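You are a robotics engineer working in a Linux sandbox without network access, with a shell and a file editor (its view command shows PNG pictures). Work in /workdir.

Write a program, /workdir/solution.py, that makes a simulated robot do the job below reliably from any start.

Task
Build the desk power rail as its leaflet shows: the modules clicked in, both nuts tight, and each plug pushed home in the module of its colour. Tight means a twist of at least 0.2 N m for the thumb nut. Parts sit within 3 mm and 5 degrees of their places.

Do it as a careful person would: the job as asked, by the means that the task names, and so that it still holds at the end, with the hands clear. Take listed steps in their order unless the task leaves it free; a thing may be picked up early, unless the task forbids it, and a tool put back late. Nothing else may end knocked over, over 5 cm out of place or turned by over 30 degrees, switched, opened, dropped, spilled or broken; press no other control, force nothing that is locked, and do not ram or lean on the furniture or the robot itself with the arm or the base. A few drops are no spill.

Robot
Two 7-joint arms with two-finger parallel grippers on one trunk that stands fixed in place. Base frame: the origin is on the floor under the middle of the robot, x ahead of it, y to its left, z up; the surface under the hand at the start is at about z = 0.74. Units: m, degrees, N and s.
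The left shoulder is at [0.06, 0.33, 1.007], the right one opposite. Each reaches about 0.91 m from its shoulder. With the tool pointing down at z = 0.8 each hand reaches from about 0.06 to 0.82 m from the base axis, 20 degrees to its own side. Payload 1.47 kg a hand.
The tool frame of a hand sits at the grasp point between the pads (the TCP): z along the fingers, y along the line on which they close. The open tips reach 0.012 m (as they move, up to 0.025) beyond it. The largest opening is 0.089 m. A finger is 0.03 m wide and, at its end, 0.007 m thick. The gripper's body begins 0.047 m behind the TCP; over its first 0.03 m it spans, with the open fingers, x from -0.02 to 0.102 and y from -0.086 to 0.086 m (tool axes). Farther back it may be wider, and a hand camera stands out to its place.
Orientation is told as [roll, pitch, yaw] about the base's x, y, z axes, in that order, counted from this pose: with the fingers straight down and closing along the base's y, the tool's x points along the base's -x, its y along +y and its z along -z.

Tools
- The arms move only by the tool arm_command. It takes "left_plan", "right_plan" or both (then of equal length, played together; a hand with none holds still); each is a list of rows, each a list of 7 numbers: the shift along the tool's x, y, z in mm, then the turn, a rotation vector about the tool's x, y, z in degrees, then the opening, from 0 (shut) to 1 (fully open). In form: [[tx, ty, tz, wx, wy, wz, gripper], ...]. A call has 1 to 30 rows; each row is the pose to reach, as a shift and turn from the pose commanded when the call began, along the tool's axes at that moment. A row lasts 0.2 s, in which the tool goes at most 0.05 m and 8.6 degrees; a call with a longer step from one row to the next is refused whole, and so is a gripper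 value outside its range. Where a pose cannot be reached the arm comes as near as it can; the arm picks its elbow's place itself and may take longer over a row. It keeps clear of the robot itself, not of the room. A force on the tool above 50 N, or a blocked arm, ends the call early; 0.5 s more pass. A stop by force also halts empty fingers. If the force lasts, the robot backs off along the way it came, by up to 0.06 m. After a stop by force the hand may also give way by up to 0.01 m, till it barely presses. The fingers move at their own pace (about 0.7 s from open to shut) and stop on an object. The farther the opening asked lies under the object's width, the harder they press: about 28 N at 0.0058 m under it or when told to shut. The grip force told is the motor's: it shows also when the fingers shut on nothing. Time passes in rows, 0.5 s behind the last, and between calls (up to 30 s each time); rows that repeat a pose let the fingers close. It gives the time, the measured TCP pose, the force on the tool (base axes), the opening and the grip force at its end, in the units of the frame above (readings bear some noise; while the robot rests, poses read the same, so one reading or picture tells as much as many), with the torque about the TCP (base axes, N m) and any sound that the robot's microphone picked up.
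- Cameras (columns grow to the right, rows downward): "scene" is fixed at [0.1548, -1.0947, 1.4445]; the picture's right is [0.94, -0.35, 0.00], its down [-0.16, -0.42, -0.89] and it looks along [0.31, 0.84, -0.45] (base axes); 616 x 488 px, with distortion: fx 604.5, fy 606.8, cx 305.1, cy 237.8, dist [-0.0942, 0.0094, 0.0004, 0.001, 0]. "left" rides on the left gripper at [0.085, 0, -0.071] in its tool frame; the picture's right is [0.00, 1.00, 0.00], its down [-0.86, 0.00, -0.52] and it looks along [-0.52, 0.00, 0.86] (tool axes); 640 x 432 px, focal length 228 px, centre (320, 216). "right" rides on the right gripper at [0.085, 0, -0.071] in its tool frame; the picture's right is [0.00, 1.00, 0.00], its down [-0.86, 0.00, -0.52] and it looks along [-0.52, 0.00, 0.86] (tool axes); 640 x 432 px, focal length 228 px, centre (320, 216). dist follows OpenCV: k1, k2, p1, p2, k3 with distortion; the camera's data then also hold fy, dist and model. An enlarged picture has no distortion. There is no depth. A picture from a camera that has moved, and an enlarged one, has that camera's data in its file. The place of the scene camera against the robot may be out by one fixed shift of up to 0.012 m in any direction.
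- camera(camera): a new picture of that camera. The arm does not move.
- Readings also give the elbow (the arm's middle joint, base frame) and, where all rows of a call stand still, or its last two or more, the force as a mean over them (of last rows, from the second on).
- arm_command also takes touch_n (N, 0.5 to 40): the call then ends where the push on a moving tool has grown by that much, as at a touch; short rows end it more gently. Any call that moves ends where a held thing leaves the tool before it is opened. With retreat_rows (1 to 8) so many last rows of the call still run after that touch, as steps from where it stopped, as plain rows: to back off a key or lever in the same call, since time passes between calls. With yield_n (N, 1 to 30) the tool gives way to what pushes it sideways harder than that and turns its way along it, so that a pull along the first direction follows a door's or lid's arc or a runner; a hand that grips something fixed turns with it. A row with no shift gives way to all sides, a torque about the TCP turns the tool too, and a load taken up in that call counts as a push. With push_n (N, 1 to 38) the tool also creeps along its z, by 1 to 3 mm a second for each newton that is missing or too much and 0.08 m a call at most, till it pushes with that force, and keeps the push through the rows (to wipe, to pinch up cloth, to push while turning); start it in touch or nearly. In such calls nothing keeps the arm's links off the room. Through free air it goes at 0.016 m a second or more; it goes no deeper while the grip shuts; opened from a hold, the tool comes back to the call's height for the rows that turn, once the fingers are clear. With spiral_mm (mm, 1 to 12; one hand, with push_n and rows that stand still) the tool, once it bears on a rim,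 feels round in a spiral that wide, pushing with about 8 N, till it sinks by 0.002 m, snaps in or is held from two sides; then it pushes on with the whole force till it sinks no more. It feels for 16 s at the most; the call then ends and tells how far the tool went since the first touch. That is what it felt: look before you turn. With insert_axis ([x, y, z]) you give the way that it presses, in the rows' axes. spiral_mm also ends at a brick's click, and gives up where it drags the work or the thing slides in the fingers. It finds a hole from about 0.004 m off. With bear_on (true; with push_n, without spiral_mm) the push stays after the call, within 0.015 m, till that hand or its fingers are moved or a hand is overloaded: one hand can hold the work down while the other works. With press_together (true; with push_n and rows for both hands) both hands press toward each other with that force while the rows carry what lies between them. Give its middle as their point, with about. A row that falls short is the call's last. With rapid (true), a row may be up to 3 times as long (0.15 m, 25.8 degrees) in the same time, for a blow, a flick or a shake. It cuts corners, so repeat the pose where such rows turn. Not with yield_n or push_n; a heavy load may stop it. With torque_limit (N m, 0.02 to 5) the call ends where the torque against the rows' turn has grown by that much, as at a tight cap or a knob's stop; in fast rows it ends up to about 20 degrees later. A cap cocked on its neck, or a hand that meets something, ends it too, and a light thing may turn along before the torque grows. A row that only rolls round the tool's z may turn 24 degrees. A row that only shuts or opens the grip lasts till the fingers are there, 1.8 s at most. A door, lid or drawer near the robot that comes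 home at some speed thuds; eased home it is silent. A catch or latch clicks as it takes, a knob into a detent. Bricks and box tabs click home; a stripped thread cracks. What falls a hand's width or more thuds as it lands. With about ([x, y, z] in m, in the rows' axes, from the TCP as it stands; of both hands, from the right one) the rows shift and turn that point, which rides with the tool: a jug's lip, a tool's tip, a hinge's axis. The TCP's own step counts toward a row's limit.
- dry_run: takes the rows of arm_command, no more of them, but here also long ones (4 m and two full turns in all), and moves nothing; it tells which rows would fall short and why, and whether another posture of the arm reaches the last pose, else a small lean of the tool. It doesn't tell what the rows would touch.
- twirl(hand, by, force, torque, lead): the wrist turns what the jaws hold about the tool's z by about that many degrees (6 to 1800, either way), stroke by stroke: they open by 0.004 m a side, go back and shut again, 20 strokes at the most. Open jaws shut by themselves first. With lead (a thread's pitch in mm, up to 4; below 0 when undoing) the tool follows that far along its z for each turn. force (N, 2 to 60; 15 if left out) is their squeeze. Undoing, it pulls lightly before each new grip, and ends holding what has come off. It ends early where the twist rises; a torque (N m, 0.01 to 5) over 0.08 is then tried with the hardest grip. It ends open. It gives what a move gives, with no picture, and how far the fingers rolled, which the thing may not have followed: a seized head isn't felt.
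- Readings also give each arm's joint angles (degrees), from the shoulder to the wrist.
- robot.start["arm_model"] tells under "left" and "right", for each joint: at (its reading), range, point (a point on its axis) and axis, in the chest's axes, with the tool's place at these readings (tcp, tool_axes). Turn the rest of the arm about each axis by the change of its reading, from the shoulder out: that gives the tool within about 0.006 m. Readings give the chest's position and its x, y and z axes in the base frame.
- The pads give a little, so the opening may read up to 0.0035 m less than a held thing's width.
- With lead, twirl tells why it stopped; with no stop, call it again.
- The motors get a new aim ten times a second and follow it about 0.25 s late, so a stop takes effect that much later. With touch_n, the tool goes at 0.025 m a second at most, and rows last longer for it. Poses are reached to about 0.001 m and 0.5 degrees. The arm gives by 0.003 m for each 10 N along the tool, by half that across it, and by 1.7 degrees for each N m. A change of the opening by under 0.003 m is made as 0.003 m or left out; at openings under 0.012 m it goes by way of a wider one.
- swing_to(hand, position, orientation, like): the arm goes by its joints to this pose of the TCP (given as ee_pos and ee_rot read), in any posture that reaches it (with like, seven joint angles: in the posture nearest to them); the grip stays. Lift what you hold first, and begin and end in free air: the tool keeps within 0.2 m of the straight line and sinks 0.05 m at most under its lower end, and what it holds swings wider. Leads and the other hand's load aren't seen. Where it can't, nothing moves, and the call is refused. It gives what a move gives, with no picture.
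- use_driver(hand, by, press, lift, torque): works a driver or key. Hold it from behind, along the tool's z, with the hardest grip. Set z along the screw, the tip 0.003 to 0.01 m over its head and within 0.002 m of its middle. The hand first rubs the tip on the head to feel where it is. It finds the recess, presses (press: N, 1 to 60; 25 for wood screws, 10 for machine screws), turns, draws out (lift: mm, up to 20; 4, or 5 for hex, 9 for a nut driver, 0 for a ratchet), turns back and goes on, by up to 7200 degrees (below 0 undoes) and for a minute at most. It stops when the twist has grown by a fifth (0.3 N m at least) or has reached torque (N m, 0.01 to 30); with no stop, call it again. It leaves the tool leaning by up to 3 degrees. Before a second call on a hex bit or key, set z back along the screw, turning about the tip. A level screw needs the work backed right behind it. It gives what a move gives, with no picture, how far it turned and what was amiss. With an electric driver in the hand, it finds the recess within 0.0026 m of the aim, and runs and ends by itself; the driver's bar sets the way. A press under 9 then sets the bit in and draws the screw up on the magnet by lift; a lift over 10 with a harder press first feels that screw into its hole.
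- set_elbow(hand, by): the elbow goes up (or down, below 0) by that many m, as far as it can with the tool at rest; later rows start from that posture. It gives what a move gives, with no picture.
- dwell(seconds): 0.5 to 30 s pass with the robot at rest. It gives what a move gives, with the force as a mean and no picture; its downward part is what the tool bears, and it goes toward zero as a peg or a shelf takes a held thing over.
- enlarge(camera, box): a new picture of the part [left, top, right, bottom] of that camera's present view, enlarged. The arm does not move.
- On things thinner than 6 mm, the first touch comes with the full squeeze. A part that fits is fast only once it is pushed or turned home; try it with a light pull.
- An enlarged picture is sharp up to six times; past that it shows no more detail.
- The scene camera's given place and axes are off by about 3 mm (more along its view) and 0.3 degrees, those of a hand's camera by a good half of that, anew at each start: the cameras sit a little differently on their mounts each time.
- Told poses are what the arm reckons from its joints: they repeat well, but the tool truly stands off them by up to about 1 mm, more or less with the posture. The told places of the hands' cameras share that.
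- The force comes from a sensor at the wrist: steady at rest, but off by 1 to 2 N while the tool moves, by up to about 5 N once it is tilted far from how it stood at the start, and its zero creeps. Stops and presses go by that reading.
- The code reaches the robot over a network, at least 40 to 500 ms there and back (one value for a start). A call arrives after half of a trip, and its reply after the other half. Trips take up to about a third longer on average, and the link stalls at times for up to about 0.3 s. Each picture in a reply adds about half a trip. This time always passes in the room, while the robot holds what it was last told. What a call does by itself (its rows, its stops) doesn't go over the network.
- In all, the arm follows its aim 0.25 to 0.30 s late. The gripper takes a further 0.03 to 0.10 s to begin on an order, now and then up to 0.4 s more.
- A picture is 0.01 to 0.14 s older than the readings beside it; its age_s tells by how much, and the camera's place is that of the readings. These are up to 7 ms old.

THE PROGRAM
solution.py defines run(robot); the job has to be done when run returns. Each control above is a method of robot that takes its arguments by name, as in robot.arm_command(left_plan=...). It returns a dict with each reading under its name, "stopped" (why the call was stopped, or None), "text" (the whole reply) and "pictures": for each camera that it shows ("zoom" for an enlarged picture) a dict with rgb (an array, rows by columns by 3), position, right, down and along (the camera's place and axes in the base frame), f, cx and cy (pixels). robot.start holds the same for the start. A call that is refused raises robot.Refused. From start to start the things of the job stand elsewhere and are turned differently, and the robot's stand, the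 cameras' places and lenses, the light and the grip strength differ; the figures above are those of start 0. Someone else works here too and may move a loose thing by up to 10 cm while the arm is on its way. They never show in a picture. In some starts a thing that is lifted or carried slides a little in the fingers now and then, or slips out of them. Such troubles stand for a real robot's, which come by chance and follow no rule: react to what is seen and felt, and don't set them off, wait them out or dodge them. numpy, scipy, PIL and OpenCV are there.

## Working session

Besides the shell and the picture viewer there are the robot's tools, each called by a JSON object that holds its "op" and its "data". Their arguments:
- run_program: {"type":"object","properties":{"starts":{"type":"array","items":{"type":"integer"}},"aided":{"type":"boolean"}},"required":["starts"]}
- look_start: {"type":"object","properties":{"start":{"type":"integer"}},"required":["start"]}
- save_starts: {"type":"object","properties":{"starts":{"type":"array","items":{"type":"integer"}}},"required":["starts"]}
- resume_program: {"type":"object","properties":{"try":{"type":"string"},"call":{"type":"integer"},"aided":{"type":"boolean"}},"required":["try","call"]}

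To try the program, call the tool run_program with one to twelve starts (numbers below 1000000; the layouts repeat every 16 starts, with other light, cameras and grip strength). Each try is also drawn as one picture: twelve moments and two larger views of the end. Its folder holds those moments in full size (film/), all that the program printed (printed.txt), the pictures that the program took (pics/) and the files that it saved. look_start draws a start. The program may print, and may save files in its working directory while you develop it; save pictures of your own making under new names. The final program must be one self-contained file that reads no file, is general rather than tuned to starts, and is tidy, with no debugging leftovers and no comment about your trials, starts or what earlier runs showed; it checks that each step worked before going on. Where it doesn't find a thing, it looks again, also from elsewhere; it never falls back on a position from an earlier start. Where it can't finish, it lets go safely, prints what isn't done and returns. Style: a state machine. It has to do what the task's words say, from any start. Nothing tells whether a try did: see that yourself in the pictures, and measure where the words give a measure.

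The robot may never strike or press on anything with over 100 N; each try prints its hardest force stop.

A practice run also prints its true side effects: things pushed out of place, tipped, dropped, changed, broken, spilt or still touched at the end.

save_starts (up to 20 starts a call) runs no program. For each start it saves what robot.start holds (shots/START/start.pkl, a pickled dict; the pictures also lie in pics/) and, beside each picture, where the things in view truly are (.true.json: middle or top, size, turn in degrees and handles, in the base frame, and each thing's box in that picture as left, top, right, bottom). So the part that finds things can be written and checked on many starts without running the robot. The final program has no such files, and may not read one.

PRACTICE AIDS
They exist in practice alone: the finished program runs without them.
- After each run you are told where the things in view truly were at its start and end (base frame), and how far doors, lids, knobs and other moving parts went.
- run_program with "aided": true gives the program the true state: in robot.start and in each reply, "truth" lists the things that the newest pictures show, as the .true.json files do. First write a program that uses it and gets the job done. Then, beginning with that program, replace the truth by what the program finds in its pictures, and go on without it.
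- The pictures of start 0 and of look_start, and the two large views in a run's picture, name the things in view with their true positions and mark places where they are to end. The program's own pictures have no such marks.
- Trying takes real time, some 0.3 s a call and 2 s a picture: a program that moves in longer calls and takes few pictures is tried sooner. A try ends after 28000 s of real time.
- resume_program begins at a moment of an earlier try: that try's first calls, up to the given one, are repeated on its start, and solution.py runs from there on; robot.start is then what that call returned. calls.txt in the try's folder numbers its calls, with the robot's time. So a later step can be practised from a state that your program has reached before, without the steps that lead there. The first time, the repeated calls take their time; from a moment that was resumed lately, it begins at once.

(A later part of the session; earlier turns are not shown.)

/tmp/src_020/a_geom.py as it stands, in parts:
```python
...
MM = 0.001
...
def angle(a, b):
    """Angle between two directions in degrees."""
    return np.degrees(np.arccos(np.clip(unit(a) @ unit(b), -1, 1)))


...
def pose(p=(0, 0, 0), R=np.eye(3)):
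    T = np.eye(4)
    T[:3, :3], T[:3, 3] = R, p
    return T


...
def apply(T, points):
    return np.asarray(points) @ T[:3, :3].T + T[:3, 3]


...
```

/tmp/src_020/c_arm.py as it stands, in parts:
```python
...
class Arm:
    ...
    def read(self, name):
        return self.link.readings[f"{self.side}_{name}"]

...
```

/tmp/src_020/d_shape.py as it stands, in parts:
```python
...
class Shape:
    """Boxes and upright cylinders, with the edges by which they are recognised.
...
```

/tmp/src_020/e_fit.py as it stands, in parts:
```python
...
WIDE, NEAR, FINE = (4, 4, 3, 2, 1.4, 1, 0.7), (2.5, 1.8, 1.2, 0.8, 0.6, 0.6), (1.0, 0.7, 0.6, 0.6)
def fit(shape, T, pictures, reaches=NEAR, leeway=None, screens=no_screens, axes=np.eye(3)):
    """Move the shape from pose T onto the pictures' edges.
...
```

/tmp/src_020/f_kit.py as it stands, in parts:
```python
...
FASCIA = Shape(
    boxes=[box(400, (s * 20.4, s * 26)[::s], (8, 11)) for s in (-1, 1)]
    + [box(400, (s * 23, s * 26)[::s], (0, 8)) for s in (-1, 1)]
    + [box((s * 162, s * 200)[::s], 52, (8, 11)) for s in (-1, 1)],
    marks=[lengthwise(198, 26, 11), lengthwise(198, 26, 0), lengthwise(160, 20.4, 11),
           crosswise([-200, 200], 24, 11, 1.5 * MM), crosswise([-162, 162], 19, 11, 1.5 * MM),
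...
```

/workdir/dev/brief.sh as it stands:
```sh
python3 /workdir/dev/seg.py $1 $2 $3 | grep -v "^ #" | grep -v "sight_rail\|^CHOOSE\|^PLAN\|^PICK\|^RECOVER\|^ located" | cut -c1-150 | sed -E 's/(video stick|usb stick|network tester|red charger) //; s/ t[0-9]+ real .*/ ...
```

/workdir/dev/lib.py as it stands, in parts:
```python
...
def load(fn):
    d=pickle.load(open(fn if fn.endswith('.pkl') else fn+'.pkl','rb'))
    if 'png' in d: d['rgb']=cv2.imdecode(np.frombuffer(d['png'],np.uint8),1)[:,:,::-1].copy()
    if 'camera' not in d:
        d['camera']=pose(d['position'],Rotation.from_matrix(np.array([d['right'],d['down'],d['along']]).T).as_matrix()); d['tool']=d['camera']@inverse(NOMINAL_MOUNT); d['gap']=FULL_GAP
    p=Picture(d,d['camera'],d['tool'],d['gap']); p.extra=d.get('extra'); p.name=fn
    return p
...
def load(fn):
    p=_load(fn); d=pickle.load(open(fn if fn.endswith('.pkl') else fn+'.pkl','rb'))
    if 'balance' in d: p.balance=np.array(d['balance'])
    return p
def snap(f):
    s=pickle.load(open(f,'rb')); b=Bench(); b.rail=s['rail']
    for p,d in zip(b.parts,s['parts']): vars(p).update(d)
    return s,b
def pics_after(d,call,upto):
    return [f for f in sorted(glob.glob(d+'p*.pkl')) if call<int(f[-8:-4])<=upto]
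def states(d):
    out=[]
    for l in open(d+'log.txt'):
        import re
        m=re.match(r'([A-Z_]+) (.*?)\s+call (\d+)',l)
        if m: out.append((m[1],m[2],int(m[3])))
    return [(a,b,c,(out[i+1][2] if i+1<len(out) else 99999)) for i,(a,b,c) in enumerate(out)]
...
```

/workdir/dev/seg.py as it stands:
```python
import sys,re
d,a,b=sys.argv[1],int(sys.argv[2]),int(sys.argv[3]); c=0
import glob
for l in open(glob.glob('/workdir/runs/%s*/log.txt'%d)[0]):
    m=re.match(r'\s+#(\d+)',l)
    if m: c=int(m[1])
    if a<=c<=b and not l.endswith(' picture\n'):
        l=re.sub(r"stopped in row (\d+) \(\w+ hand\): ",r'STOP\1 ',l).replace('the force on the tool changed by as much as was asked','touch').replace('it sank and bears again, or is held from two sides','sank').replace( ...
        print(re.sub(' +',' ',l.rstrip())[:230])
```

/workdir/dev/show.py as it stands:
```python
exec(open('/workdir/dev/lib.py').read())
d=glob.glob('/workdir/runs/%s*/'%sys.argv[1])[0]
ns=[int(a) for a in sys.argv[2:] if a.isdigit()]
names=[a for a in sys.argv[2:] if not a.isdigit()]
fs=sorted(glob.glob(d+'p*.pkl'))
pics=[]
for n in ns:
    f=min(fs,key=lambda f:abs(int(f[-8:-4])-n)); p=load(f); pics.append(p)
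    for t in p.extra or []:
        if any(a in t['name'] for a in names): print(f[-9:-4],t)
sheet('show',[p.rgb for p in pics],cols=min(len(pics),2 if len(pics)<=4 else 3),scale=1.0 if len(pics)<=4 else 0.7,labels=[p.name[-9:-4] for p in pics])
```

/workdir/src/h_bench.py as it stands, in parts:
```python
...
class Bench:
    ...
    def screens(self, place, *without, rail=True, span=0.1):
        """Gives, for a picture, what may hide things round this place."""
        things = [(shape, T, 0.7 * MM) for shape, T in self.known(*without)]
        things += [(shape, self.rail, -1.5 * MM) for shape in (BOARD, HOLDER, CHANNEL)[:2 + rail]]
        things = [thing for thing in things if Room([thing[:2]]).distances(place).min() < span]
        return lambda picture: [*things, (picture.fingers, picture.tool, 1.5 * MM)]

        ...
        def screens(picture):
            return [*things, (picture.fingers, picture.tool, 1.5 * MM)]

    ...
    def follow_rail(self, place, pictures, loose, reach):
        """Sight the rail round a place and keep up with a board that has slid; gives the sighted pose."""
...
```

View /workdir/view/show.png

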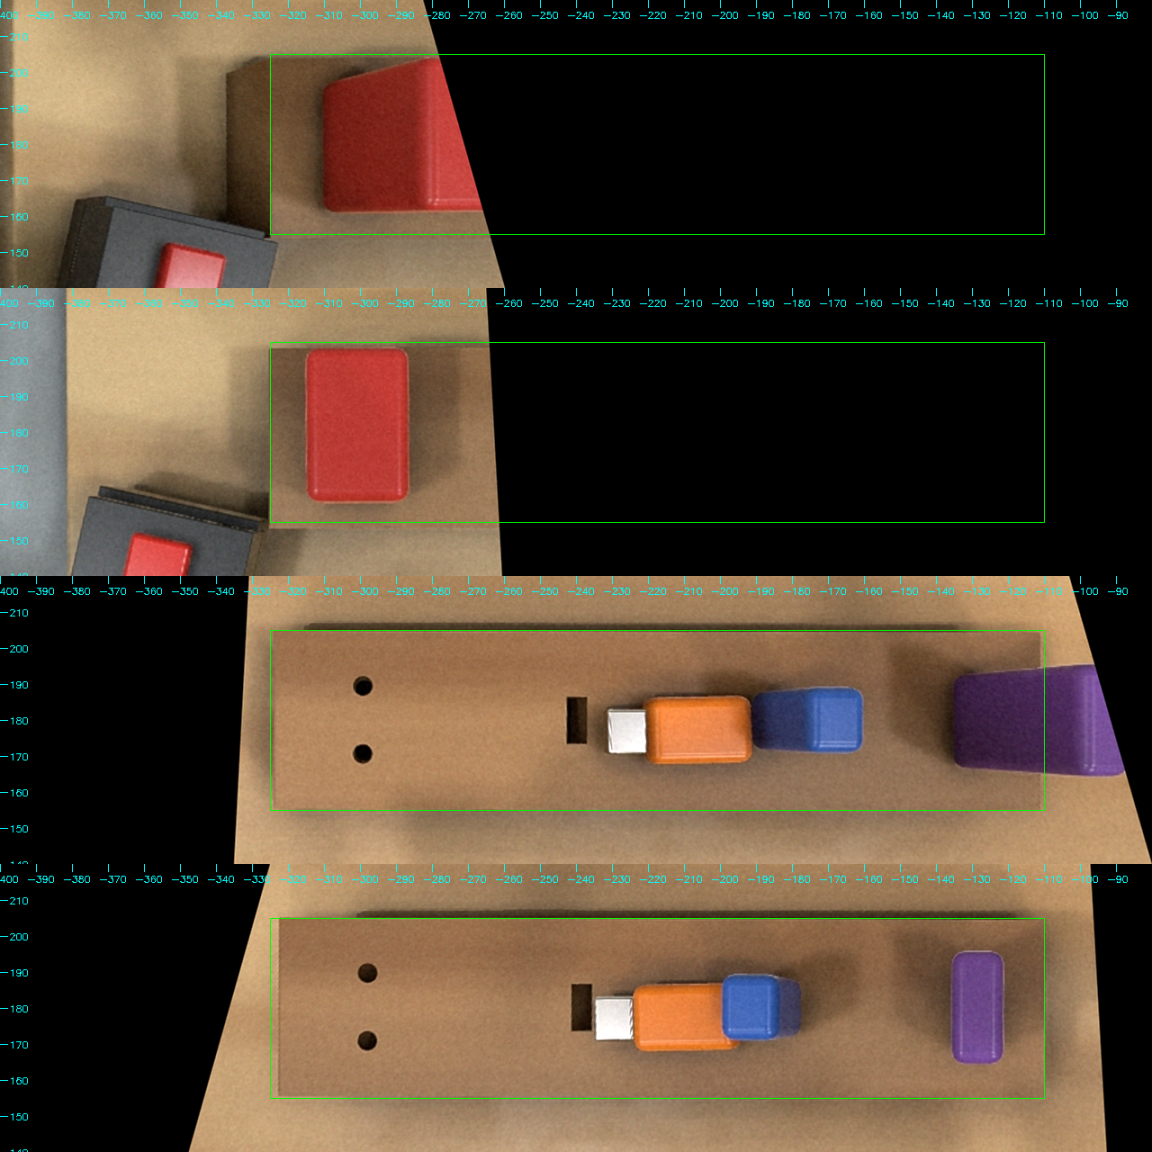

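```bash
cd /workdir && python3 dev/seg.py 021_start178 355 385 | cut -c1-170; echo; sh dev/brief.sh 021_start61 605 760 | cut -c1-500
```

```text
 #355 t701 l arm5 {P: 15} [530.1 -97.3 805.4] [-0.4,0.0,90.2] F [-0.2,-0.2,14.5] gap 44.8 J [7,56,53,81,-47,66,-23]
 #356 t703 l arm5 {P: 22} [530.1 -97.2 804. ] [-0.6,0.2,90.3] F [0.4,0.4,20.9] gap 44.8 J [7,56,53,82,-47,65,-23]
 #357 t705 l arm5 {P: 28} [530.5 -97.1 799.8] [-0.8,0.3,90.4] F [-0.1,2.1,26.7] gap 44.8 J [7,56,52,82,-47,64,-23] ['heard: snap']
 #358 t706 l arm5 {P: 2} [530.8 -97.3 799.8] [-0.4,-0.1,90.4] F [-1.3,0.4,3.0] gap 44.8 J [8,56,52,81,-47,65,-23]
 #359 t707 l arm1 [530.2 -96.5 797.6] [0.1,-0.4,90.4] F [0.1,0.2,-0.4] gap 53.2 J [8,57,52,80,-46,66,-23]
 #360 t709 l arm6 [530.7 -96.7 843.2] [0.0,-0.3,90.4] F [-0.1,0.3,-0.3] gap 53.2 J [7,53,54,79,-43,70,-25]
VERIFY network module call 360 t709 real 891
 #361 t714 l arm20 [ 361.3 419.7 1001.6] [0.0,-0.1,179.8] F [0.1,0.1,-0.5] gap 53.2 J [-132,52,134,138,-35,85,18]
 #362 t715 l arm1 [ 360.2 420.1 1000.4] [-0.1,-0.1,179.8] F [0.3,0.3,-0.4] gap 53.2 J [-132,53,134,138,-35,85,18]
 #363 t718 r arm13 [ 466.8 -168.5 885.1] [0.3,15.0,-179.9] F [-0.2,0.0,-0.1] gap 57.2 J [-9,-8,32,144,-4,29,27]
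 #364 t719 r arm1 [ 466.7 -168.7 885.1] [0.2,15.0,-179.9] F [-0.4,0.0,-0.3] gap 88.8 J [-8,-8,32,144,-4,29,27]
 #366 t722 r arm9 [467. -8.4 885. ] [-0.1,15.3,179.9] F [-0.3,0.1,0.0] gap 88.8 J [1,11,41,124,-28,39,62]
 sight_rail 0.50 off [-0.1 -0.6 0.1] r[-0. 0. 0.2]
 offset_from_seat [1. 0.2 1.7] r[-0. -0.2 0. ]
CHOOSE network module call 367 t722 real 902
LOCATE audio module call 367 t722 real 902
 #368 t726 r arm16 [ 359.4 -419.8 1000. ] [-0.2,0.2,-180.0] F [-0.2,0.4,-0.1] gap 88.8 J [-16,-33,-1,141,0,71,-17]
 #369 t728 l arm3 [ 360.2 419.8 1010.1] [0.0,-0.1,179.8] F [0.1,0.3,-0.4] gap 53.2 J [-132,53,134,137,-35,87,18]
 #370 t729 l arm3 [ 350.2 419.7 1010. ] [0.0,-0.1,179.8] F [0.0,0.3,-0.1] gap 53.2 J [-134,54,136,138,-35,88,18]
 !!SETBACK LOCATE audio module swing_to was refused: it found no way there; nothing moved
RECOVER audio module call 371 t729 real 907
CHOOSE audio module call 371 t729 real 907
LOCATE audio module call 371 t729 real 907
 #372 t730 l arm3 [ 350.4 419.8 1019.9] [-0.1,-0.1,180.0] F [0.4,0.1,-0.4] gap 53.2 J [-133,54,136,136,-34,89,18]
 #373 t732 l arm3 [ 340.4 419.3 1019.8] [-0.1,-0.1,-179.8] F [0.1,0.4,-0.4] gap 53.2 J [-134,56,138,138,-34,90,19]
 #374 t736 l swi0 [ 359.4 419.7 1000.2] [0.0,0.1,179.9] F [0.3,0.4,-0.3] gap 53.2 J [-16,-32,0,141,0,71,-17]
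 #375 t739 l arm15 [615.9 138.2 877.3] [0.0,14.8,-179.8] F [0.5,0.6,-0.2] gap 53.2 J [2,21,19,111,-20,37,35]
 #376 t740 l arm1 [615.9 138.3 877.4] [0.0,14.9,-179.8] F [0.6,0.5,-0.2] gap 88.8 J [2,21,19,111,-20,37,34]
 #378 t743 l arm9 [616.6 -21.2 877.3] [-0.1,14.9,-179.8] F [0.6,0.8,-0.1] gap 88.8 J [20,34,18,90,-26,48,50]
 examine audio module 0.48 [680.8 60.8 768.9] tilt 90
 located [680.8 60.8 768.9] tilt 90 head -137 False
PLAN audio module call 379 t743 real 918
 move audio module left transfer w45 lean 5>5 goal [370.2 -35.8 749.8] r[ 0. 90. -0.]
PICK audio module call 379 t743 real 920
 #380 t749 l arm8 [676.5 61.6 833. ] [0.6,4.4,175.0] F [0.2,0.4,-0.2] gap 58.8 J [10,46,20,75,-18,57,28]
 pose_under_hand 0.75 moved [-0.1 -0.2 -0.1]
 #382 t751 l arm4 [676.1 61.3 813.5] [0.1,4.7,175.5] F [0.3,0.5,-0.2] gap 58.8 J [11,48,19,76,-19,55,30]
 #383 t753 l arm6 {T: 5} [675.8 60.5 787.7] [0.2,4.7,175.5] F [0.1,0.7,-0.2] gap 58.8 J [10,50,21,77,-22,52,31]
 #384 t754 l arm1 [676.2 60.9 788. ] [0.2,4.8,175.5] F [0.1,0.6,-0.3] gap 45.2 J [10,50,21,77,-22,52,31]
 #385 t756 l arm5 [675.7 60.9 809.8] [0.2,4.7,175.5] F [0.2,0.4,-0.7] gap 45.2 J [10,48,21,76,-21,54,31]
SET_DOWN audio module call 385 t756 real 931

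 offset_from_seat [-1. 0.1 -0.1] r[0.2 0.1 0.2] |
LOCATE fascia 605 | fit locate 0.76 moved [-0.4 -0.4 -0. ] 0.7 deg | move fascia right final w52 lean 0>0 to [530.2 -35.1 776.6] | puh 0.82 moved [0.8 0. 0.4] | !!SETBACK ALIGN fascia INJECTED DROP |
VERIFY fascia 626 | offset_from_seat [0.3 1.8 5.6] r[ 1.4 -0.2 0.1] |
LOCATE fascia 637 | fit locate 0.44 moved [0.6 1. 1.6] 2.3 deg | move fascia right final w52 lean 1>0 to [530.3 -35.5 776.6] | puh 0.23 moved [-1.2 -0. 0. ] | !!SETBACK PICK fascia the fingers missed the fascia |
SURVEY fascia 657 | survey [('fascia',[588,-87,766]),('first thum',[757,-195,765]),('second thu',[662,-418,765]),('red charge',[711,265,786]),('usb stick',[711,205,786]) |
LOCATE fascia 676 | fit locate 0.27 moved [-0.5 -2.1 -3.8] 1.9 deg | move fascia right transfer w6 lean 21>0 to [325.3 -35.5 739.6] | puh 0.39 moved [-0.3 -0. 0.2] |SET_DOWN fascia 691 | held_pose 0.43 [ 0. -0.1 -0.1] r[-0. 0. -0.] |
LOCATE fascia 696 | fit locate 0.18 moved [0.6 2.7 1.9] 2.9 deg | !!SETBACK LOCATE fascia the fascia is not where it was seen |
SURVEY fascia 708 | survey [('fascia',None),('first thum',[757,-195,765]),('second thu',[662,-418,765]),('red charge',[711,265,786]),('usb stick',[711,205,786]),('networ | !!SETBACK CHOOSE fascia the fascia is not to be seen |
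SURVEY fascia 725 | survey [('fascia',[753,63,756]),('first thum',[757,-195,765]),('second thu',[662,-418,765]),('red charge',[711,265,786]),('usb stick',[711,205,786]), |
LOCATE fascia 742 | fit locate 0.08 moved [-0.1 2.3 3.1] 5.0 deg | !!SETBACK LOCATE fascia the fascia is not where it was seen |
SURVEY fascia 753 |
```

```bash
cd /workdir && sh dev/brief.sh 021_start48 550 1200 | sed -E 's/\| survey \[.*//' | cut -c1-1100
```

```text
 fit locate 0.43 moved [ 0.3 -1. 0.4] 1.1 deg | move fascia left final w52 lean 1>0 to [529.9 65. 776.9] | puh 0.45 moved [-0.4 -0. -0.5] | !!SETBACK ALIGN fascia INJECTED DROP |
SURVEY fascia 569 
LOCATE fascia 587 | fit locate 0.42 moved [ 0.3 -2.8 -2. ] 0.5 deg | move fascia left final w52 lean 1>0 to [529.9 65. 776.9] | puh 0.75 moved [-0.5 -0. -0.1] |ALIGN fascia 604 | !!SETBACK ALIGN fascia the part slipped from the fingers |
VERIFY fascia 606 | offset_from_seat [-0.5 0.4 4. ] r[-1.1 -0.1 -0.5] |
LOCATE fascia 616 | fit locate 0.32 moved [ 0.1 -0.3 -1.4] 3.3 deg | move fascia left final w52 lean 2>0 to [529.1 65.2 776.9] | puh 0.43 moved [ 3.2 -0. 0.3] | !!SETBACK PICK fascia the fingers missed the fascia |
SURVEY fascia 635 
LOCATE fascia 654 | fit locate 0.33 moved [0.2 2.4 0.2] 0.9 deg | move fascia left transfer w52 lean 41>15 to [323.7 -84.3 739.9] | puh 0.40 moved [-0.1 -0. -0.2] |SET_DOWN fascia 671 | held_pose 0.47 [0.5 0.1 4.4] r[-0.1 1.7 -0.2] |
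LOCATE fascia 676 | fit locate 0.47 moved [ 1.1 -1.4 -1.5] 0.6 deg | move fascia right final w52 lean 1>0 to [529.1 65.2 776.9] | puh 0.65 moved [1.1 0. 0.4] |ALIGN fascia 698 | held_pose 0.61 [-0.2 -0.1 -0.4] r[-0. 0.5 -0. ] | held_pose 0.65 [-0. -0. -0.1] r[-0. 0. 0.] |INSERT fascia 703 | h 29.2 | h 15.5 | h 15.5 | h 15.5 | h 15.4 | h 15.4 | h 15.2 | h 15.2 | h 15.0 | h 14.7 | h 14.7 | h 14.8 | h 14.8 |ALIGN fascia 721 | held_pose 0.59 [ 0.2 -0. -0. ] r[-0. -0.4 -0. ] | held_pose 0.66 [ 0. -0.1 0. ] r[-0. -0. 0.] |INSERT fascia 726 | h 29.3 | h 15.9 | h 15.7 | h 15.6 | h 15.6 | h 15.6 | h 15.6 | h 15.6 | h 15.5 | h 15.5 | h 15.3 | h 15.3 | h 15.1 | h 7.6 | h 7.6 | h 7.6 | h 7.6 |ALIGN fascia 748 | held_pose 0.59 [-0.3 -0. -0. ] r[-0. 0.7 -0. ] | held_pose 0.65 [ 0. -0. -0.1] r[-0. -0. -0.] |INSERT fascia 753 | h 29.4 | h 15.2 | h 15.2 | h 15.2 | h 15.3 | h 15.3 | h 15.0 | h 15.0 | h 15.1 | h 7.5 | h 7.6 | h 7.5 | h 7.8 |ALIGN fascia 771 | held_pose 0.55 [-0.4 0. -0.2] r[-0. 0.8 0. ] | held_pose 0.63 [-0.1 -0. -0.1] r[-0. 0.3 0.1] |INSERT fascia 777 | h 28.8 | h 14.7 | h 14.7 | h 14
LOCATE fascia 802 | fit locate 0.42 moved [-1.5 2.2 1. ] 1.2 deg | move fascia left final w52 lean 1>0 to [529.1 65.2 776.9] | puh 0.48 moved [-0.6 -0. -0.6] |ALIGN fascia 818 | held_pose 0.67 [-0.2 0. 0.5] r[0. 0.5 0.3] | held_pose 0.67 [-0. -0. 0.2] r[0. 0. 0.] |INSERT fascia 824 | h 29.0 | h 16.3 | h 16.4 | h 16.2 | h 16.1 | h 16.1 | h 15.8 | h 15.7 | h 15.8 | h 15.7 | h 15.7 | h 14.9 | h 15.0 | h 14.9 | h 15.0 | h 15.0 | h 15.0 | h 15.0 | h 15.0 |ALIGN fascia 848 | held_pose 0.63 [-0. 0.2 -0.8] r[ 0. 0. -0.2] | held_pose 0.68 [-0. -0. -0.3] r[ 0. 0. -0.] |INSERT fascia 853 | h 28.9 | h 15.9 | h 16.2 | h 16.1 | h 16.1 | h 16.1 | h 16.0 | h 16.0 | h 15.4 | h 15.5 | h 15.5 | h 14.9 | h 14.7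 | h 14.9 | h 14.8 |ALIGN fascia 873 | held_pose 0.63 [-0.1 0.2 -0.6] r[ 0. 0.2 -0.1] | held_pose 0.69 [ 0. 0.1 -0. ] r[ 0. -0. -0.] |INSERT fascia 878 | h 29.3 | h 14.2 | h 14.2 | h 14.1 | h 14.1 | h 14.0 | h 13.7 | h 13.7 | h 13.6 | h 12.9 | h 12.9 | h 12.9 | h 12.7 |ALIGN fascia 896 | held_pose 0.59 [-0.1 0.1 -0.7] r[-0. 0.3 0.1] | held_pose 0.66 [-0. -0. -0.3] r[ 0. 0. -0.] |INSERT fascia 901 
LOCATE fascia 927 | fit locate 0.36 moved [ 0.4 -2.2 1.3] 1.5 deg | move fascia right final w52 lean 1>0 to [529.1 65.2 776.9] | puh 0.61 moved [ 1.1 0. -0.4] |ALIGN fascia 943 | held_pose 0.63 [-0.3 -0. 0.6] r[-0. 0.8 0. ] | held_pose 0.68 [-0. -0. 0.1] r[-0. 0.1 0. ] |INSERT fascia 948 | h 29.0 | h 16.2 | h 16.2 | h 16.3 | h 16.3 | h 16.1 | h 15.9 | h 15.8 | h 15.8 | h 14.7 | h 14.8 | h 14.8 | h 14.9 |ALIGN fascia 966 | held_pose 0.60 [ 0.1 -0.1 -0.5] r[-0. -0.4 -0.2] | held_pose 0.69 [ 0. -0. -0.1] r[-0. -0.1 0. ] |INSERT fascia 971 | h 28.9 | h 15.4 | h 15.5 | h 15.3 | h 15.3 | h 15.3 | h 14.8 | h 14.6 | h 14.6 | h 14.3 | h 14.3 | h 14.0 | h 14.1 |ALIGN fascia 989 | held_pose 0.51 [-0.2 0. -0.2] r[ 0. 0.5 -0. ] | held_pose 0.64 [ 0.2 -0.2 -0.7] r[ 0. -0.5 0.2] |INSERT fascia 994 | h 28.7 | h 14.7 | h 14.7 | h 14.3 | h 14.3 | h 14.6 | h 14.1 | h 13.8 | h 14.0 | h 13.1 | h 13.3 | h 13.2 | h 13.2 |ALIGN fascia 1012 | held_pose 0.51 [-0.2 0.1 -0.5] r[ 0. 0.7 -0.1] | held_pose 0.63 [ 0.2 -0.2 -0.8] r[ 0. -0.5 0.2] |INSERT fascia 1017 | h 29.2 | h 14.4 | h 14.3 | h 14.1 | h 14.1 | h 14
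LOCATE fascia 1041 | fit locate 0.35 moved [-1.2 1.5 -0.9] 0.5 deg | move fascia left final w52 lean 0>0 to [529.1 65.2 776.9] | puh 0.65 moved [-0.8 -0. 0. ] |ALIGN fascia 1059 | held_pose 0.69 [-0. 0.1 0.2] r[0. 0.1 0. ] | held_pose 0.69 [ 0. 0. -0.] r[ 0. -0. -0.] |INSERT fascia 1064 | h 29.4 | h 15.8 | h 15.8 | h 15.6 | h 15.5 | h 15.5 | h 14.9 | h 15.0 | h 15.0 | h 14.4 | h 14.1 | h 14.2 | h 14.2 |ALIGN fascia 1082 | held_pose 0.66 [-0.2 0.2 -0.6] r[ 0. 0.4 -0. ] | held_pose 0.68 [-0. 0. -0.1] r[ 0. 0. -0.] |INSERT fascia 1087 | h 28.5 | h 14.9 | h 14.8 | h 14.6 | h 14.9 | h 14.7 | h 14.3 | h 14.3 | h 14.3 | h 13.4 | h 13.3 | h 13.3 | h 13.3 |ALIGN fascia 1105 | held_pose 0.61 [-0.2 0.1 -0.8] r[-0. 0.5 -0. ] | held_pose 0.67 [ 0. -0. -0.3] r[ 0. -0.1 0. ] |INSERT fascia 1110 | h 29.3 | h 14.5 | h 14.5 | h 14.2 | h 14.5 | h 14.2 | h 13.7 | h 13.8 | h 13.6 | h 12.8 | h 12.9 | h 12.9 | h 12.9 |ALIGN fascia 1128 | held_pose 0.57 [-0.1 0.1 -1.1] r[-0. 0.1 -0. ] | held_pose 0.67 [-0. -0.1 -0.4] r[ 0. 0. -0.] |INSERT fascia 1133 | h 29.6 | h 14.4 | h 14.4 | h 14.6 | h 14.4 | h 14.4 | h
LOCATE fascia 1157 | fit locate 0.47 moved [-0.6 -1.6 -1.1] 0.4 deg | move fascia left final w52 lean 0>0 to [529.1 65.2 776.9] | puh 0.64 moved [ 0.4 0. -0. ] |ALIGN fascia 1178 | held_pose 0.63 [ 0. -0.1 -0.4] r[-0. -0.1 -0.1] | held_pose 0.65 [ 0. 0. -0.2] r[-0. -0.1 -0. ] |INSERT fascia 1183 | h 29.1 | h 14.6 | h 14.6 | h 14.6 | h 14.6 | h 14.9 | h 14.3 | h 14.3 | h 14.2 | h -2.4 | h -2.4 |
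```

```bash
cd /workdir && grep -c "swi0" runs/0[12][0-9]*/log.txt | awk -F: '$2>2{printf "%s ", $0}' | sed 's#runs/##g; s#/log.txt##g'; echo; python3 dev/seg.py 021_start48 603 636 | cut -c1-150 | grep -v "picture" | sed -E 's/ J \[[^]]*\]//'; python3 dev/seg.py 021_start61 650 657 | cut -c1-150 | sed -E 's/ J \[[^]]*\]//'; python3 dev/show.py 021_start48 609 611 614 616 629 640 fascia
```

```text
010_start32:12 010_start33:12 010_start37:12 012_start33:3 012_start34:3 012_start37:17 014_start35:5 014_start36:13 014_start38:10 014_start39:10 014_start40:8 014_start41:7 014_start42:12 014_start43:12 014_start44:8 014_start45:8 014_start46:9 014_start47:12 015_start55:19 015_start56:13 015_start58:10 015_start59:24 015_start60:6 015_start62:24 015_start63:15 020_start48:11 020_start49:8 020_start50:30 020_start53:10 020_start57:11 020_start60:22 020_start61:10 021_start128:13 021_start130:21 021_start178:22 021_start48:16 021_start53:11 021_start60:30 021_start61:17 
 #603 t1260 l arm1 [624.1 63.5 784. ] [0.7,0.0,-90.2] F [0.9,0.3,0.7] gap 52.0
 #604 t1262 l arm5 [624.3 63.5 805.4] [0.7,0.0,-90.2] F [0.5,0.3,-0.7] gap 52.0
ALIGN fascia call 604 t1262 real 1483
 #605 t1265 l arm13 [529.9 65.8 850.3] [-0.1,0.1,-90.2] F [0.4,0.2,0.4] gap 43.5 ['STOP13 the held thing left the tool']
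 !!SETBACK ALIGN fascia the part slipped from the fingers
RECOVER fascia call 605 t1265 real 1487
 #606 t1267 l arm6 [530.4 65.3 895.3] [-0.1,0.1,-90.2] F [0.6,0.6,0.3] gap 43.5
CHOOSE fascia call 606 t1267 real 1488
VERIFY fascia call 606 t1267 real 1488
 #607 t1271 l arm16 [461.1 154. 902. ] [0.2,15.0,-179.8] F [0.2,0.4,0.3] gap 43.5
 #608 t1272 l arm1 [461.3 153.9 902. ] [0.2,15.0,-179.7] F [0.5,0.3,0.4] gap 88.8
 #610 t1275 l arm9 [461.5 313.9 902. ] [-0.1,15.3,-179.9] F [0.4,0.1,0.2] gap 88.8
 #612 t1278 l arm10 [ 360.2 420.7 1000.9] [-0.1,0.0,179.9] F [0.6,0.5,0.5] gap 88.8
 #613 t1282 r arm13 [ 459. -169.8 886.3] [0.2,14.9,-179.9] F [0.2,-1.5,0.6] gap 88.3
 #615 t1285 r arm9 [459.3 -9.7 886.6] [-0.1,15.1,179.9] F [0.4,-1.4,0.5] gap 88.3
 sight_rail 0.29 off [-1.6 0.5 -0.1] r[ 0. -0.1 -0.2]
 offset_from_seat [-0.5 0.4 4. ] r[-1.1 -0.1 -0.5]
LOCATE fascia call 616 t1285 real 1505
 #617 t1293 r arm16 [ 359.7 -420.6 999.5] [-0.1,0.2,-179.9] F [-0.1,-1.0,0.7] gap 88.3
 #618 t1296 l arm10 [462.2 295.6 896.4] [0.0,14.8,180.0] F [0.6,0.4,0.5] gap 88.8
 #620 t1299 l arm9 [461.8 135.7 896.8] [0.0,14.8,180.0] F [0.5,0.5,0.4] gap 88.8
 #622 t1302 l arm13 [ 360.2 420.2 1000.7] [0.0,0.0,179.9] F [0.7,0.2,0.5] gap 88.8
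 #623 t1306 r arm13 [ 475.2 -165.7 886.3] [0.0,15.1,179.8] F [0.2,-1.3,0.2] gap 88.3
 #625 t1309 r arm9 [475. -5.4 886.5] [0.0,15.1,179.8] F [0.4,-1.3,0.7] gap 88.3
 fit locate 0.32 moved [ 0.1 -0.3 -1.4] 3.3 deg
 sight_rail 0.30 off [-0.5 -0.3 -0.5] r[ 0. -0.2 0. ]
 located [530.2 65.6 785.5] tilt 2 head -91 False
PLAN fascia call 626 t1309 real 1525
 move fascia left final w52 lean 2>0 goal [529.1 65.2 776.9] r[ 0. -0. -90.1]
PICK fascia call 626 t1309 real 1526
 #627 t1318 r arm16 [ 360.5 -420.7 1000.6] [0.2,0.2,-180.0] F [-0.2,-1.1,0.4] gap 88.3
 #628 t1322 l arm17 [527.8 65.6 846.8] [-1.8,1.0,89.2] F [0.6,0.5,0.4] gap 65.9
 pose_under_hand 0.43 moved [ 3.2 -0. 0.3]
 #630 t1324 l arm4 [531.5 66.2 827.4] [-2.1,0.5,89.7] F [0.5,0.6,0.2] gap 65.9
 #631 t1326 l arm6 {T: 5} [533.2 66.2 802.6] [-2.1,0.6,89.7] F [0.5,0.5,0.3] gap 65.9
 #632 t1327 l arm1 [528.8 65.8 802.1] [-1.4,0.4,89.6] F [-7.0,1.3,3.1] gap 45.1
 #633 t1329 l arm1 [528.4 65.8 802.2] [-1.2,0.4,89.7] F [0.6,0.4,0.5] gap 65.9
 !!SETBACK PICK fascia the fingers missed the fascia
RECOVER fascia call 633 t1329 real 1541
 #634 t1331 l arm6 [531. 65.7 847.4] [-2.1,0.4,89.6] F [0.6,0.6,0.1] gap 65.9
 #635 t1332 l arm2 [527.2 66.1 847.3] [-1.8,0.8,89.7] F [0.5,0.8,0.3] gap 65.9
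SURVEY fascia call 635 t1332 real 1543
 #636 t1338 l arm24 [594. 72.1 991.2] [-4.3,12.4,-109.9] F [0.8,0.4,0.3] gap 65.9
 fit locate 0.44 moved [0.6 1. 1.6] 2.3 deg
 sight_rail 0.32 off [-0. -0.1 0.3] r[ 0. 0. -0.2]
 located [532.6 -34.7 789. ] tilt 1 head -90 False
PLAN fascia call 650 t1363 real 1558
 move fascia right final w52 lean 1>0 goal [530.3 -35.5 776.6] r[ -0. -0. -90.]
PICK fascia call 650 t1363 real 1559
 #651 t1371 r arm17 [533.5 -34.2 854. ] [-0.7,0.6,-89.7] F [0.6,-0.2,-0.3] gap 65.6
 pose_under_hand 0.23 moved [-1.2 -0. 0. ]
 #653 t1373 r arm4 [531.7 -34.9 833.7] [-0.9,0.5,-90.2] F [0.5,-0.4,-0.5] gap 65.6
 #654 t1375 r arm6 {T: 5} [531.3 -34.9 808.9] [-0.8,0.5,-90.2] F [0.5,-0.4,-0.6] gap 65.6
 #655 t1377 r arm1 [531.3 -34.8 808.9] [-0.8,0.5,-90.2] F [0.2,-0.2,-0.5] gap 43.5
 #656 t1378 r arm1 [531.3 -34.8 808.9] [-0.8,0.5,-90.2] F [0.4,-0.2,-0.4] gap 65.6
 !!SETBACK PICK fascia the fingers missed the fascia
RECOVER fascia call 656 t1378 real 1568
 #657 t1380 r arm6 [532. -34.9 853.8] [-0.8,0.5,-90.2] F [0.5,-0.6,-0.6] gap 65.6
SURVEY fascia call 657 t1380 real 1569
p0609 {'name': 'rail fascia', 'centre': [0.546, 0.066, 0.787], 'size': [0.4, 0.052, 0.011], 'yaw': -90.0, 'tilt': 39, 'foot_top_z': [0.766, 0.807]}
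p0611 {'name': 'rail fascia', 'centre': [0.546, 0.066, 0.787], 'size': [0.4, 0.052, 0.011], 'yaw': -90.0, 'tilt': 39, 'foot_top_z': [0.766, 0.807]}
p0614 {'name': 'rail fascia', 'centre': [0.546, 0.066, 0.787], 'size': [0.4, 0.052, 0.011], 'yaw': -90.0, 'tilt': 39, 'foot_top_z': [0.766, 0.807]}
p0616 {'name': 'rail fascia', 'centre': [0.546, 0.066, 0.787], 'size': [0.4, 0.052, 0.011], 'yaw': -90.0, 'tilt': 39, 'foot_top_z': [0.766, 0.807]}
p0629 {'name': 'rail fascia', 'centre': [0.546, 0.066, 0.787], 'size': [0.4, 0.052, 0.011], 'yaw': -90.0, 'tilt': 39, 'foot_top_z': [0.766, 0.807]}
p0639 {'name': 'rail fascia', 'centre': [0.546, 0.066, 0.787], 'size': [0.4, 0.052, 0.011], 'yaw': -90.0, 'tilt': 39, 'foot_top_z': [0.766, 0.807]}
```

View /workdir/view/show.png

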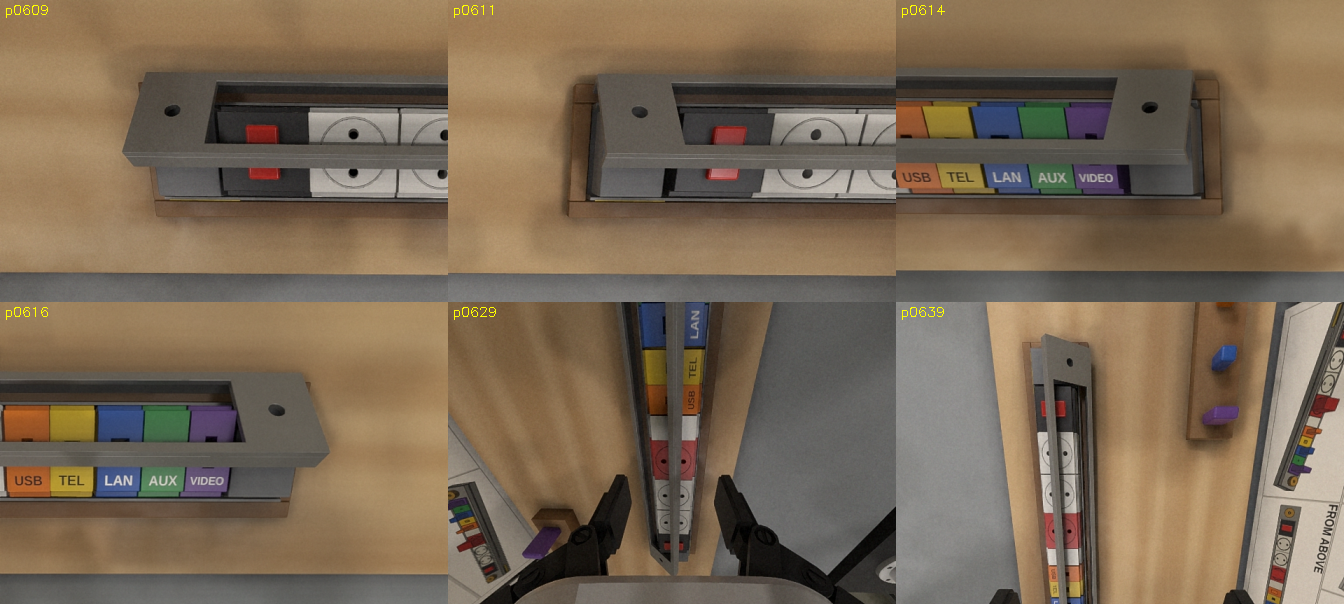

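```bash
cd /workdir && cat > dev/t67.py <<'E'
# fascia: whole and end scores in VERIFY and LOCATE
exec(open('/workdir/dev/lib.py').read())
ENDS=Shape(FASCIA.boxes,marks=[FASCIA.marks[np.abs(FASCIA.marks[:,3])<0.999]],bare=True)
def ends(T,pics,scr): return fit(ENDS,T,pics,FINE[1:3],(1,.1,1,.5,.3,.1),scr,T[:3,:3])[1]
for d in sorted(glob.glob('/workdir/runs/01[2-9]_*/')+glob.glob('/workdir/runs/02*_*/')):
    for st,name,a,e in states(d):
        if st!=sys.argv[1] or name!='fascia': continue
        try: s,b=snap(d+'s%04d_%s.pkl'%(a,st))
        except Exception: continue
        part=b.parts[s['part']]; pics=[load(f) for f in pics_after(d,a,e)]
        if len(pics)<4: continue
        t=[t for p in pics for t in p.extra or [] if 'fascia' in t['name']]
        if st=='VERIFY':
            seat=b.seat(part); reach=part.shape.radius+0.06
            seat=b.follow_rail(seat[:3,3],pics,[(part.shape,seat)],reach)@part.seat; scr=b.screens(seat[:3,3],part,span=reach)
            sc,T=max((fit(FASCIA,seat@pose(h*MM*Z),pics,NEAR,(2,2,3,4,4,2),scr)[::-1] for h in (0,3,6,9)),key=first)
        else:
            scr=b.screens(part.middle,part,span=0.3); T,sc=fit(FASCIA,part.pose,pics,WIDE+FINE,screens=scr)
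        print(d[14:-1],a,'all %.2f ends %.2f'%(sc,ends(T,pics,scr)),(((apply(T,FASCIA.middle)-t[0]['centre'])/MM).round(1),round(angle(T[:3,2],Z)),t[0]['tilt']) if t else '',flush=True)
E
export OMP_NUM_THREADS=1 OPENBLAS_NUM_THREADS=1; python3 dev/t67.py VERIFY > /tmp/o1 2>&1 & python3 dev/t67.py LOCATE > /tmp/o2 2>&1; wait; sed 's/array//; s/_start/_/' /tmp/o1 | tr -s ' ' | paste - - ; echo; sed 's/array//; s/_start/_/' /tmp/o2 | tr -s ' '| paste - -
```

```text
012_32 1111 all 0.63 ends 0.55 (([-0.7, 0.1, -0.4]), 0, 0)	012_33 683 all 0.78 ends 0.72 (([-0.6, -0.1, -0.3]), 0, 0)
012_34 641 all 0.64 ends 0.54 (([-0.1, 0.2, -0.2]), 0, 0)	012_37 1520 all 0.55 ends 0.50 (([-1. , 0.7, 0.8]), 0, 0)
014_35 581 all 0.71 ends 0.63 (([-0.5, -0.3, -0.6]), 1, 0)	014_36 590 all 0.63 ends 0.66 (([-0.1, 0.2, -1. ]), 1, 1)
014_38 557 all 0.86 ends 0.79 (([ 0.2, -0.9, -0.6]), 0, 0)	014_39 575 all 0.75 ends 0.71 (([-0.7, -0.7, -0.8]), 0, 0)
014_41 558 all 0.67 ends 0.52 (([ 0.2, -1.1, 0.1]), 1, 0)	014_43 652 all 0.69 ends 0.56 (([-0.4, -0. , -1. ]), 0, 0)
014_45 602 all 0.80 ends 0.77 (([-0.5, -0.6, -1.8]), 0, 0)	014_47 527 all 0.70 ends 0.70 (([ 0.1, 0.6, -0.5]), 0, 0)
015_55 612 all 0.63 ends 0.61 (([-0.6, -0.4, -1.3]), 1, 0)	015_56 559 all 0.67 ends 0.72 (([ 0.2, -0.4, -0.2]), 1, 1)
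015_58 582 all 0.69 ends 0.69 (([-0.4, -0.3, -0.9]), 0, 0)	015_59 630 all 0.81 ends 0.78 (([ 0.3, -0.4, -0.5]), 0, 0)
015_62 628 all 0.75 ends 0.82 (([-0.1, -0.1, -0.9]), 0, 0)	015_63 558 all 0.74 ends 0.77 (([ 0.3, -0. , -0.6]), 1, 0)
020_48 703 all 0.47 ends 0.51 (([-0.5, -0.2, 0.1]), 1, 1)	020_49 558 all 0.59 ends 0.66 (([-0.3, -0.1, -1.5]), 0, 0)
020_50 589 all 0.77 ends 0.61 (([ 0.4, 0.7, -0.3]), 1, 0)	020_57 576 all 0.59 ends 0.65 (([-0. , 1.5, 2.1]), 1, 0)
020_60 653 all 0.88 ends 0.82 (([ 0.3, -0. , -0.5]), 0, 0)	021_128 686 all 0.73 ends 0.73 (([-0. , 0.1, -0.4]), 0, 0)
021_130 653 all 0.69 ends 0.43 (([-0.8, -0.5, -0.9]), 7, 8)	021_130 690 all 0.73 ends 0.59 (([-0.6, -1.1, -1.1]), 0, 0)
021_178 631 all 0.57 ends 0.66 (([-1.1, -1.1, -2.4]), 1, 0)	021_48 606 all 0.30 ends 0.18 (([-17.2, -0.1, -0.7]), 1, 39)
021_48 1201 all 0.54 ends 0.69 (([-0.3, 0.6, 1.8]), 1, 0)	021_53 649 all 0.52 ends 0.48 (([-0.5, -0.1, -0.4]), 0, 0)
021_60 711 all 0.85 ends 0.76 (([ 0.4, -0. , -0.5]), 0, 0)	021_61 626 all 0.38 ends 0.16 (([-15. , -2. , 0.3]), 1, 39)

012_32 1085 all 0.65 ends 0.47 (([-0.8, 0.1, -0.2]), 0, 0)	012_33 658 all 0.58 ends 0.53 (([-0.5, -0.1, -0.2]), 0, 0)
012_34 614 all 0.61 ends 0.50 (([-0.3, 0.1, -0.3]), 0, 0)	012_37 1489 all 0.61 ends 0.54 (([-0.4, -0.7, -0.9]), 0, 0)
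014_35 555 all 0.66 ends 0.47 (([-0.1, -0.1, -0.2]), 0, 0)	014_36 560 all 0.53 ends 0.57 (([ 0.1, 0.4, -0.6]), 0, 0)
014_38 532 all 0.74 ends 0.56 (([ 0.2, -0.3, -0.9]), 0, 0)	014_39 548 all 0.62 ends 0.61 (([-0.2, -0.4, -1.2]), 0, 0)
014_41 533 all 0.59 ends 0.45 (([ 0.5, -1.4, 0.7]), 1, 0)	014_43 626 all 0.68 ends 0.53 (([-0.1, 0.1, -0.7]), 0, 0)
014_45 576 all 0.73 ends 0.66 (([-0.6, -0.1, -0.8]), 0, 0)	014_47 498 all 0.62 ends 0.52 (([ 0. , 0.5, -0.5]), 0, 0)
015_55 586 all 0.58 ends 0.58 (([-0.3, -0.2, -1.1]), 0, 0)	015_56 531 all 0.63 ends 0.68 (([ 0.6, 0. , -0.3]), 0, 0)
015_58 554 all 0.63 ends 0.56 (([-0. , 0.3, -0.3]), 0, 0)	015_59 603 all 0.84 ends 0.74 (([ 0.1, -0.1, -0.6]), 0, 0)
015_62 602 all 0.73 ends 0.71 (([-0.4, 0.2, -0.7]), 0, 0)	015_63 529 all 0.66 ends 0.64 (([-0. , 0.4, 0. ]), 0, 0)
020_48 636 all 0.45 ends 0.56 (([-0.2, 0.3, -1.9]), 1, 0)	020_48 676 all 0.44 ends 0.57 (([-0. , 0.7, -1.4]), 1, 0)
020_49 491 all 0.56 ends 0.54 (([ 0.1, -0.3, -0.6]), 0, 0)	020_49 530 all 0.53 ends 0.50 (([0.5, 0.1, 0.4]), 1, 0)
020_50 562 all 0.59 ends 0.48 (([0. , 1.1, 0.2]), 0, 0)	020_53 604 all 0.52 ends 0.59 (([ 0.1, 0.7, -0.2]), 0, 0)
020_53 644 all 0.35 ends 0.40 (([ 5.6, 0.2, -2.4]), 9, 9)	020_53 655 all 0.35 ends 0.44 (([ 5.6, 0.3, -2.2]), 9, 9)
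020_53 666 all 0.33 ends 0.40 (([ 5.7, 0.1, -2.3]), 9, 9)	020_53 677 all 0.30 ends 0.45 (([ 5.6, 0.4, -2.3]), 9, 9)
020_53 688 all 0.29 ends 0.46 (([ 5.5, 0.2, -1.5]), 10, 9)	020_53 699 all 0.34 ends 0.53 (([ 5.6, 0.3, -2.1]), 9, 9)
020_53 710 all 0.36 ends 0.53 (([ 5.3, 0.5, -1.9]), 9, 9)	020_53 721 all 0.28 ends 0.38 (([ 5.3, 0.3, -1.9]), 9, 9)
020_53 732 all 0.25 ends 0.41 (([ 5.5, -0.2, -2.4]), 9, 9)	020_57 547 all 0.55 ends 0.55 (([ 0.2, 1.5, -0.7]), 1, 0)
020_60 623 all 0.84 ends 0.72 (([ 0. , -0.1, -0.5]), 0, 0)	020_61 549 all 0.71 ends 0.53 (([ 0.3, -0.3, 0.2]), 0, 0)
020_61 589 all 0.40 ends 0.20 (([ -0.4, -12.7, -25.8]), 8, 45)	020_61 599 all 0.43 ends 0.28 (([ -0.6, -13. , -29.3]), 4, 45)
020_61 610 all 0.50 ends 0.21 (([ -1.6, -13.6, -27.6]), 2, 45)	020_61 621 all 0.54 ends 0.24 (([ -1.5, -13.2, -26.4]), 1, 45)
020_61 632 all 0.40 ends 0.18 (([ -1. , -12.8, -21.9]), 7, 45)	020_61 643 all 0.50 ends 0.26 (([ -3.2, -11.6, -21.4]), 2, 45)
020_61 654 all 0.47 ends 0.05 (([ -0.4, -12.7, -35.5]), 7, 45)	020_61 665 all 0.44 ends 0.16 (([ -1.4, -14.1, -28. ]), 2, 45)
020_61 676 all 0.31 ends 0.11 (([ -0.5, -12.4, -12.1]), 33, 45)	021_128 614 all 0.80 ends 0.68 (([ 0.1, -0. , -0.4]), 0, 0)
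021_128 657 all 0.28 ends 0.25 (([ 2.2, -2.3, -17.5]), 8, 6)	021_130 631 all 0.62 ends 0.49 (([-0.3, -0.7, -0.2]), 0, 0)
021_130 663 all 0.65 ends 0.55 (([-0.7, -0.3, -0.1]), 7, 8)	021_178 563 all 0.49 ends 0.41 (([-0.6, -0.3, -0.4]), 1, 0)
021_178 604 all 0.53 ends 0.40 (([-0.3, -0.7, -0.9]), 1, 0)	021_48 547 all 0.43 ends 0.44 (([-0.1, -1. , 1.1]), 1, 0)
021_48 587 all 0.42 ends 0.49 (([ 0.1, -1.1, -1.2]), 1, 0)	021_48 616 all 0.32 ends 0.20 (([-16.3, -0.6, -2. ]), 2, 39)
021_48 654 all 0.33 ends 0.05 (([ 0.1, 16. , -1.2]), 39, 39)	021_48 676 all 0.47 ends 0.06 (([-0.5, 14.9, -1. ]), 1, 0)
021_48 802 all 0.42 ends 0.06 (([ -0.4, -12.1, 1.4]), 1, 0)	021_48 927 all 0.36 ends 0.13 (([-0.2, 8. , 1.7]), 1, 0)
021_48 1041 all 0.35 ends 0.11 (([-1.2, 9.1, -0.4]), 0, 0)	021_48 1157 all 0.47 ends 0.12 (([-1.4, 7.7, -0.7]), 0, 0)
021_53 554 all 0.53 ends 0.60 (([ 0. , 0.5, -0.3]), 0, 0)	021_53 594 all 0.47 ends 0.56 (([ 0.1, 0.3, -1.2]), 19, 19)
021_53 616 all 0.46 ends 0.56 (([-0.2, 0.2, -0.8]), 1, 0)	021_60 682 all 0.80 ends 0.67 (([ 0.2, -0.2, -0.6]), 0, 0)
021_61 605 all 0.76 ends 0.53 (([ 0.3, -0.3, -0.1]), 0, 0)	021_61 637 all 0.44 ends 0.13 (([-14.5, -0.7, 2.3]), 1, 39)
021_61 676 all 0.27 ends 0.02 (([ 40.8, -54.7, -24.8]), 20, 39)	021_61 696 all 0.18 ends 0.02 (([ 47.8, -50. , 2.1]), 3, 0)
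021_61 742 all 0.08 ends 0.02 (([475.3, 47.5, 14. ]), 22, 0)	021_61 773 all 0.07 ends 0.02 (([ 478. , -101.5, 15.3]), 12, 0)
021_61 800 all 0.15 ends 0.04 (([ 498. , -104.5, 7.7]), 38, 0)	021_61 830 all 0.09 ends 0.01 (([474.8, 51.8, 9.2]), 14, 0)
021_61 863 all 0.11 ends 0.02 (([474.3, 37.8, 18.6]), 22, 0)	
```

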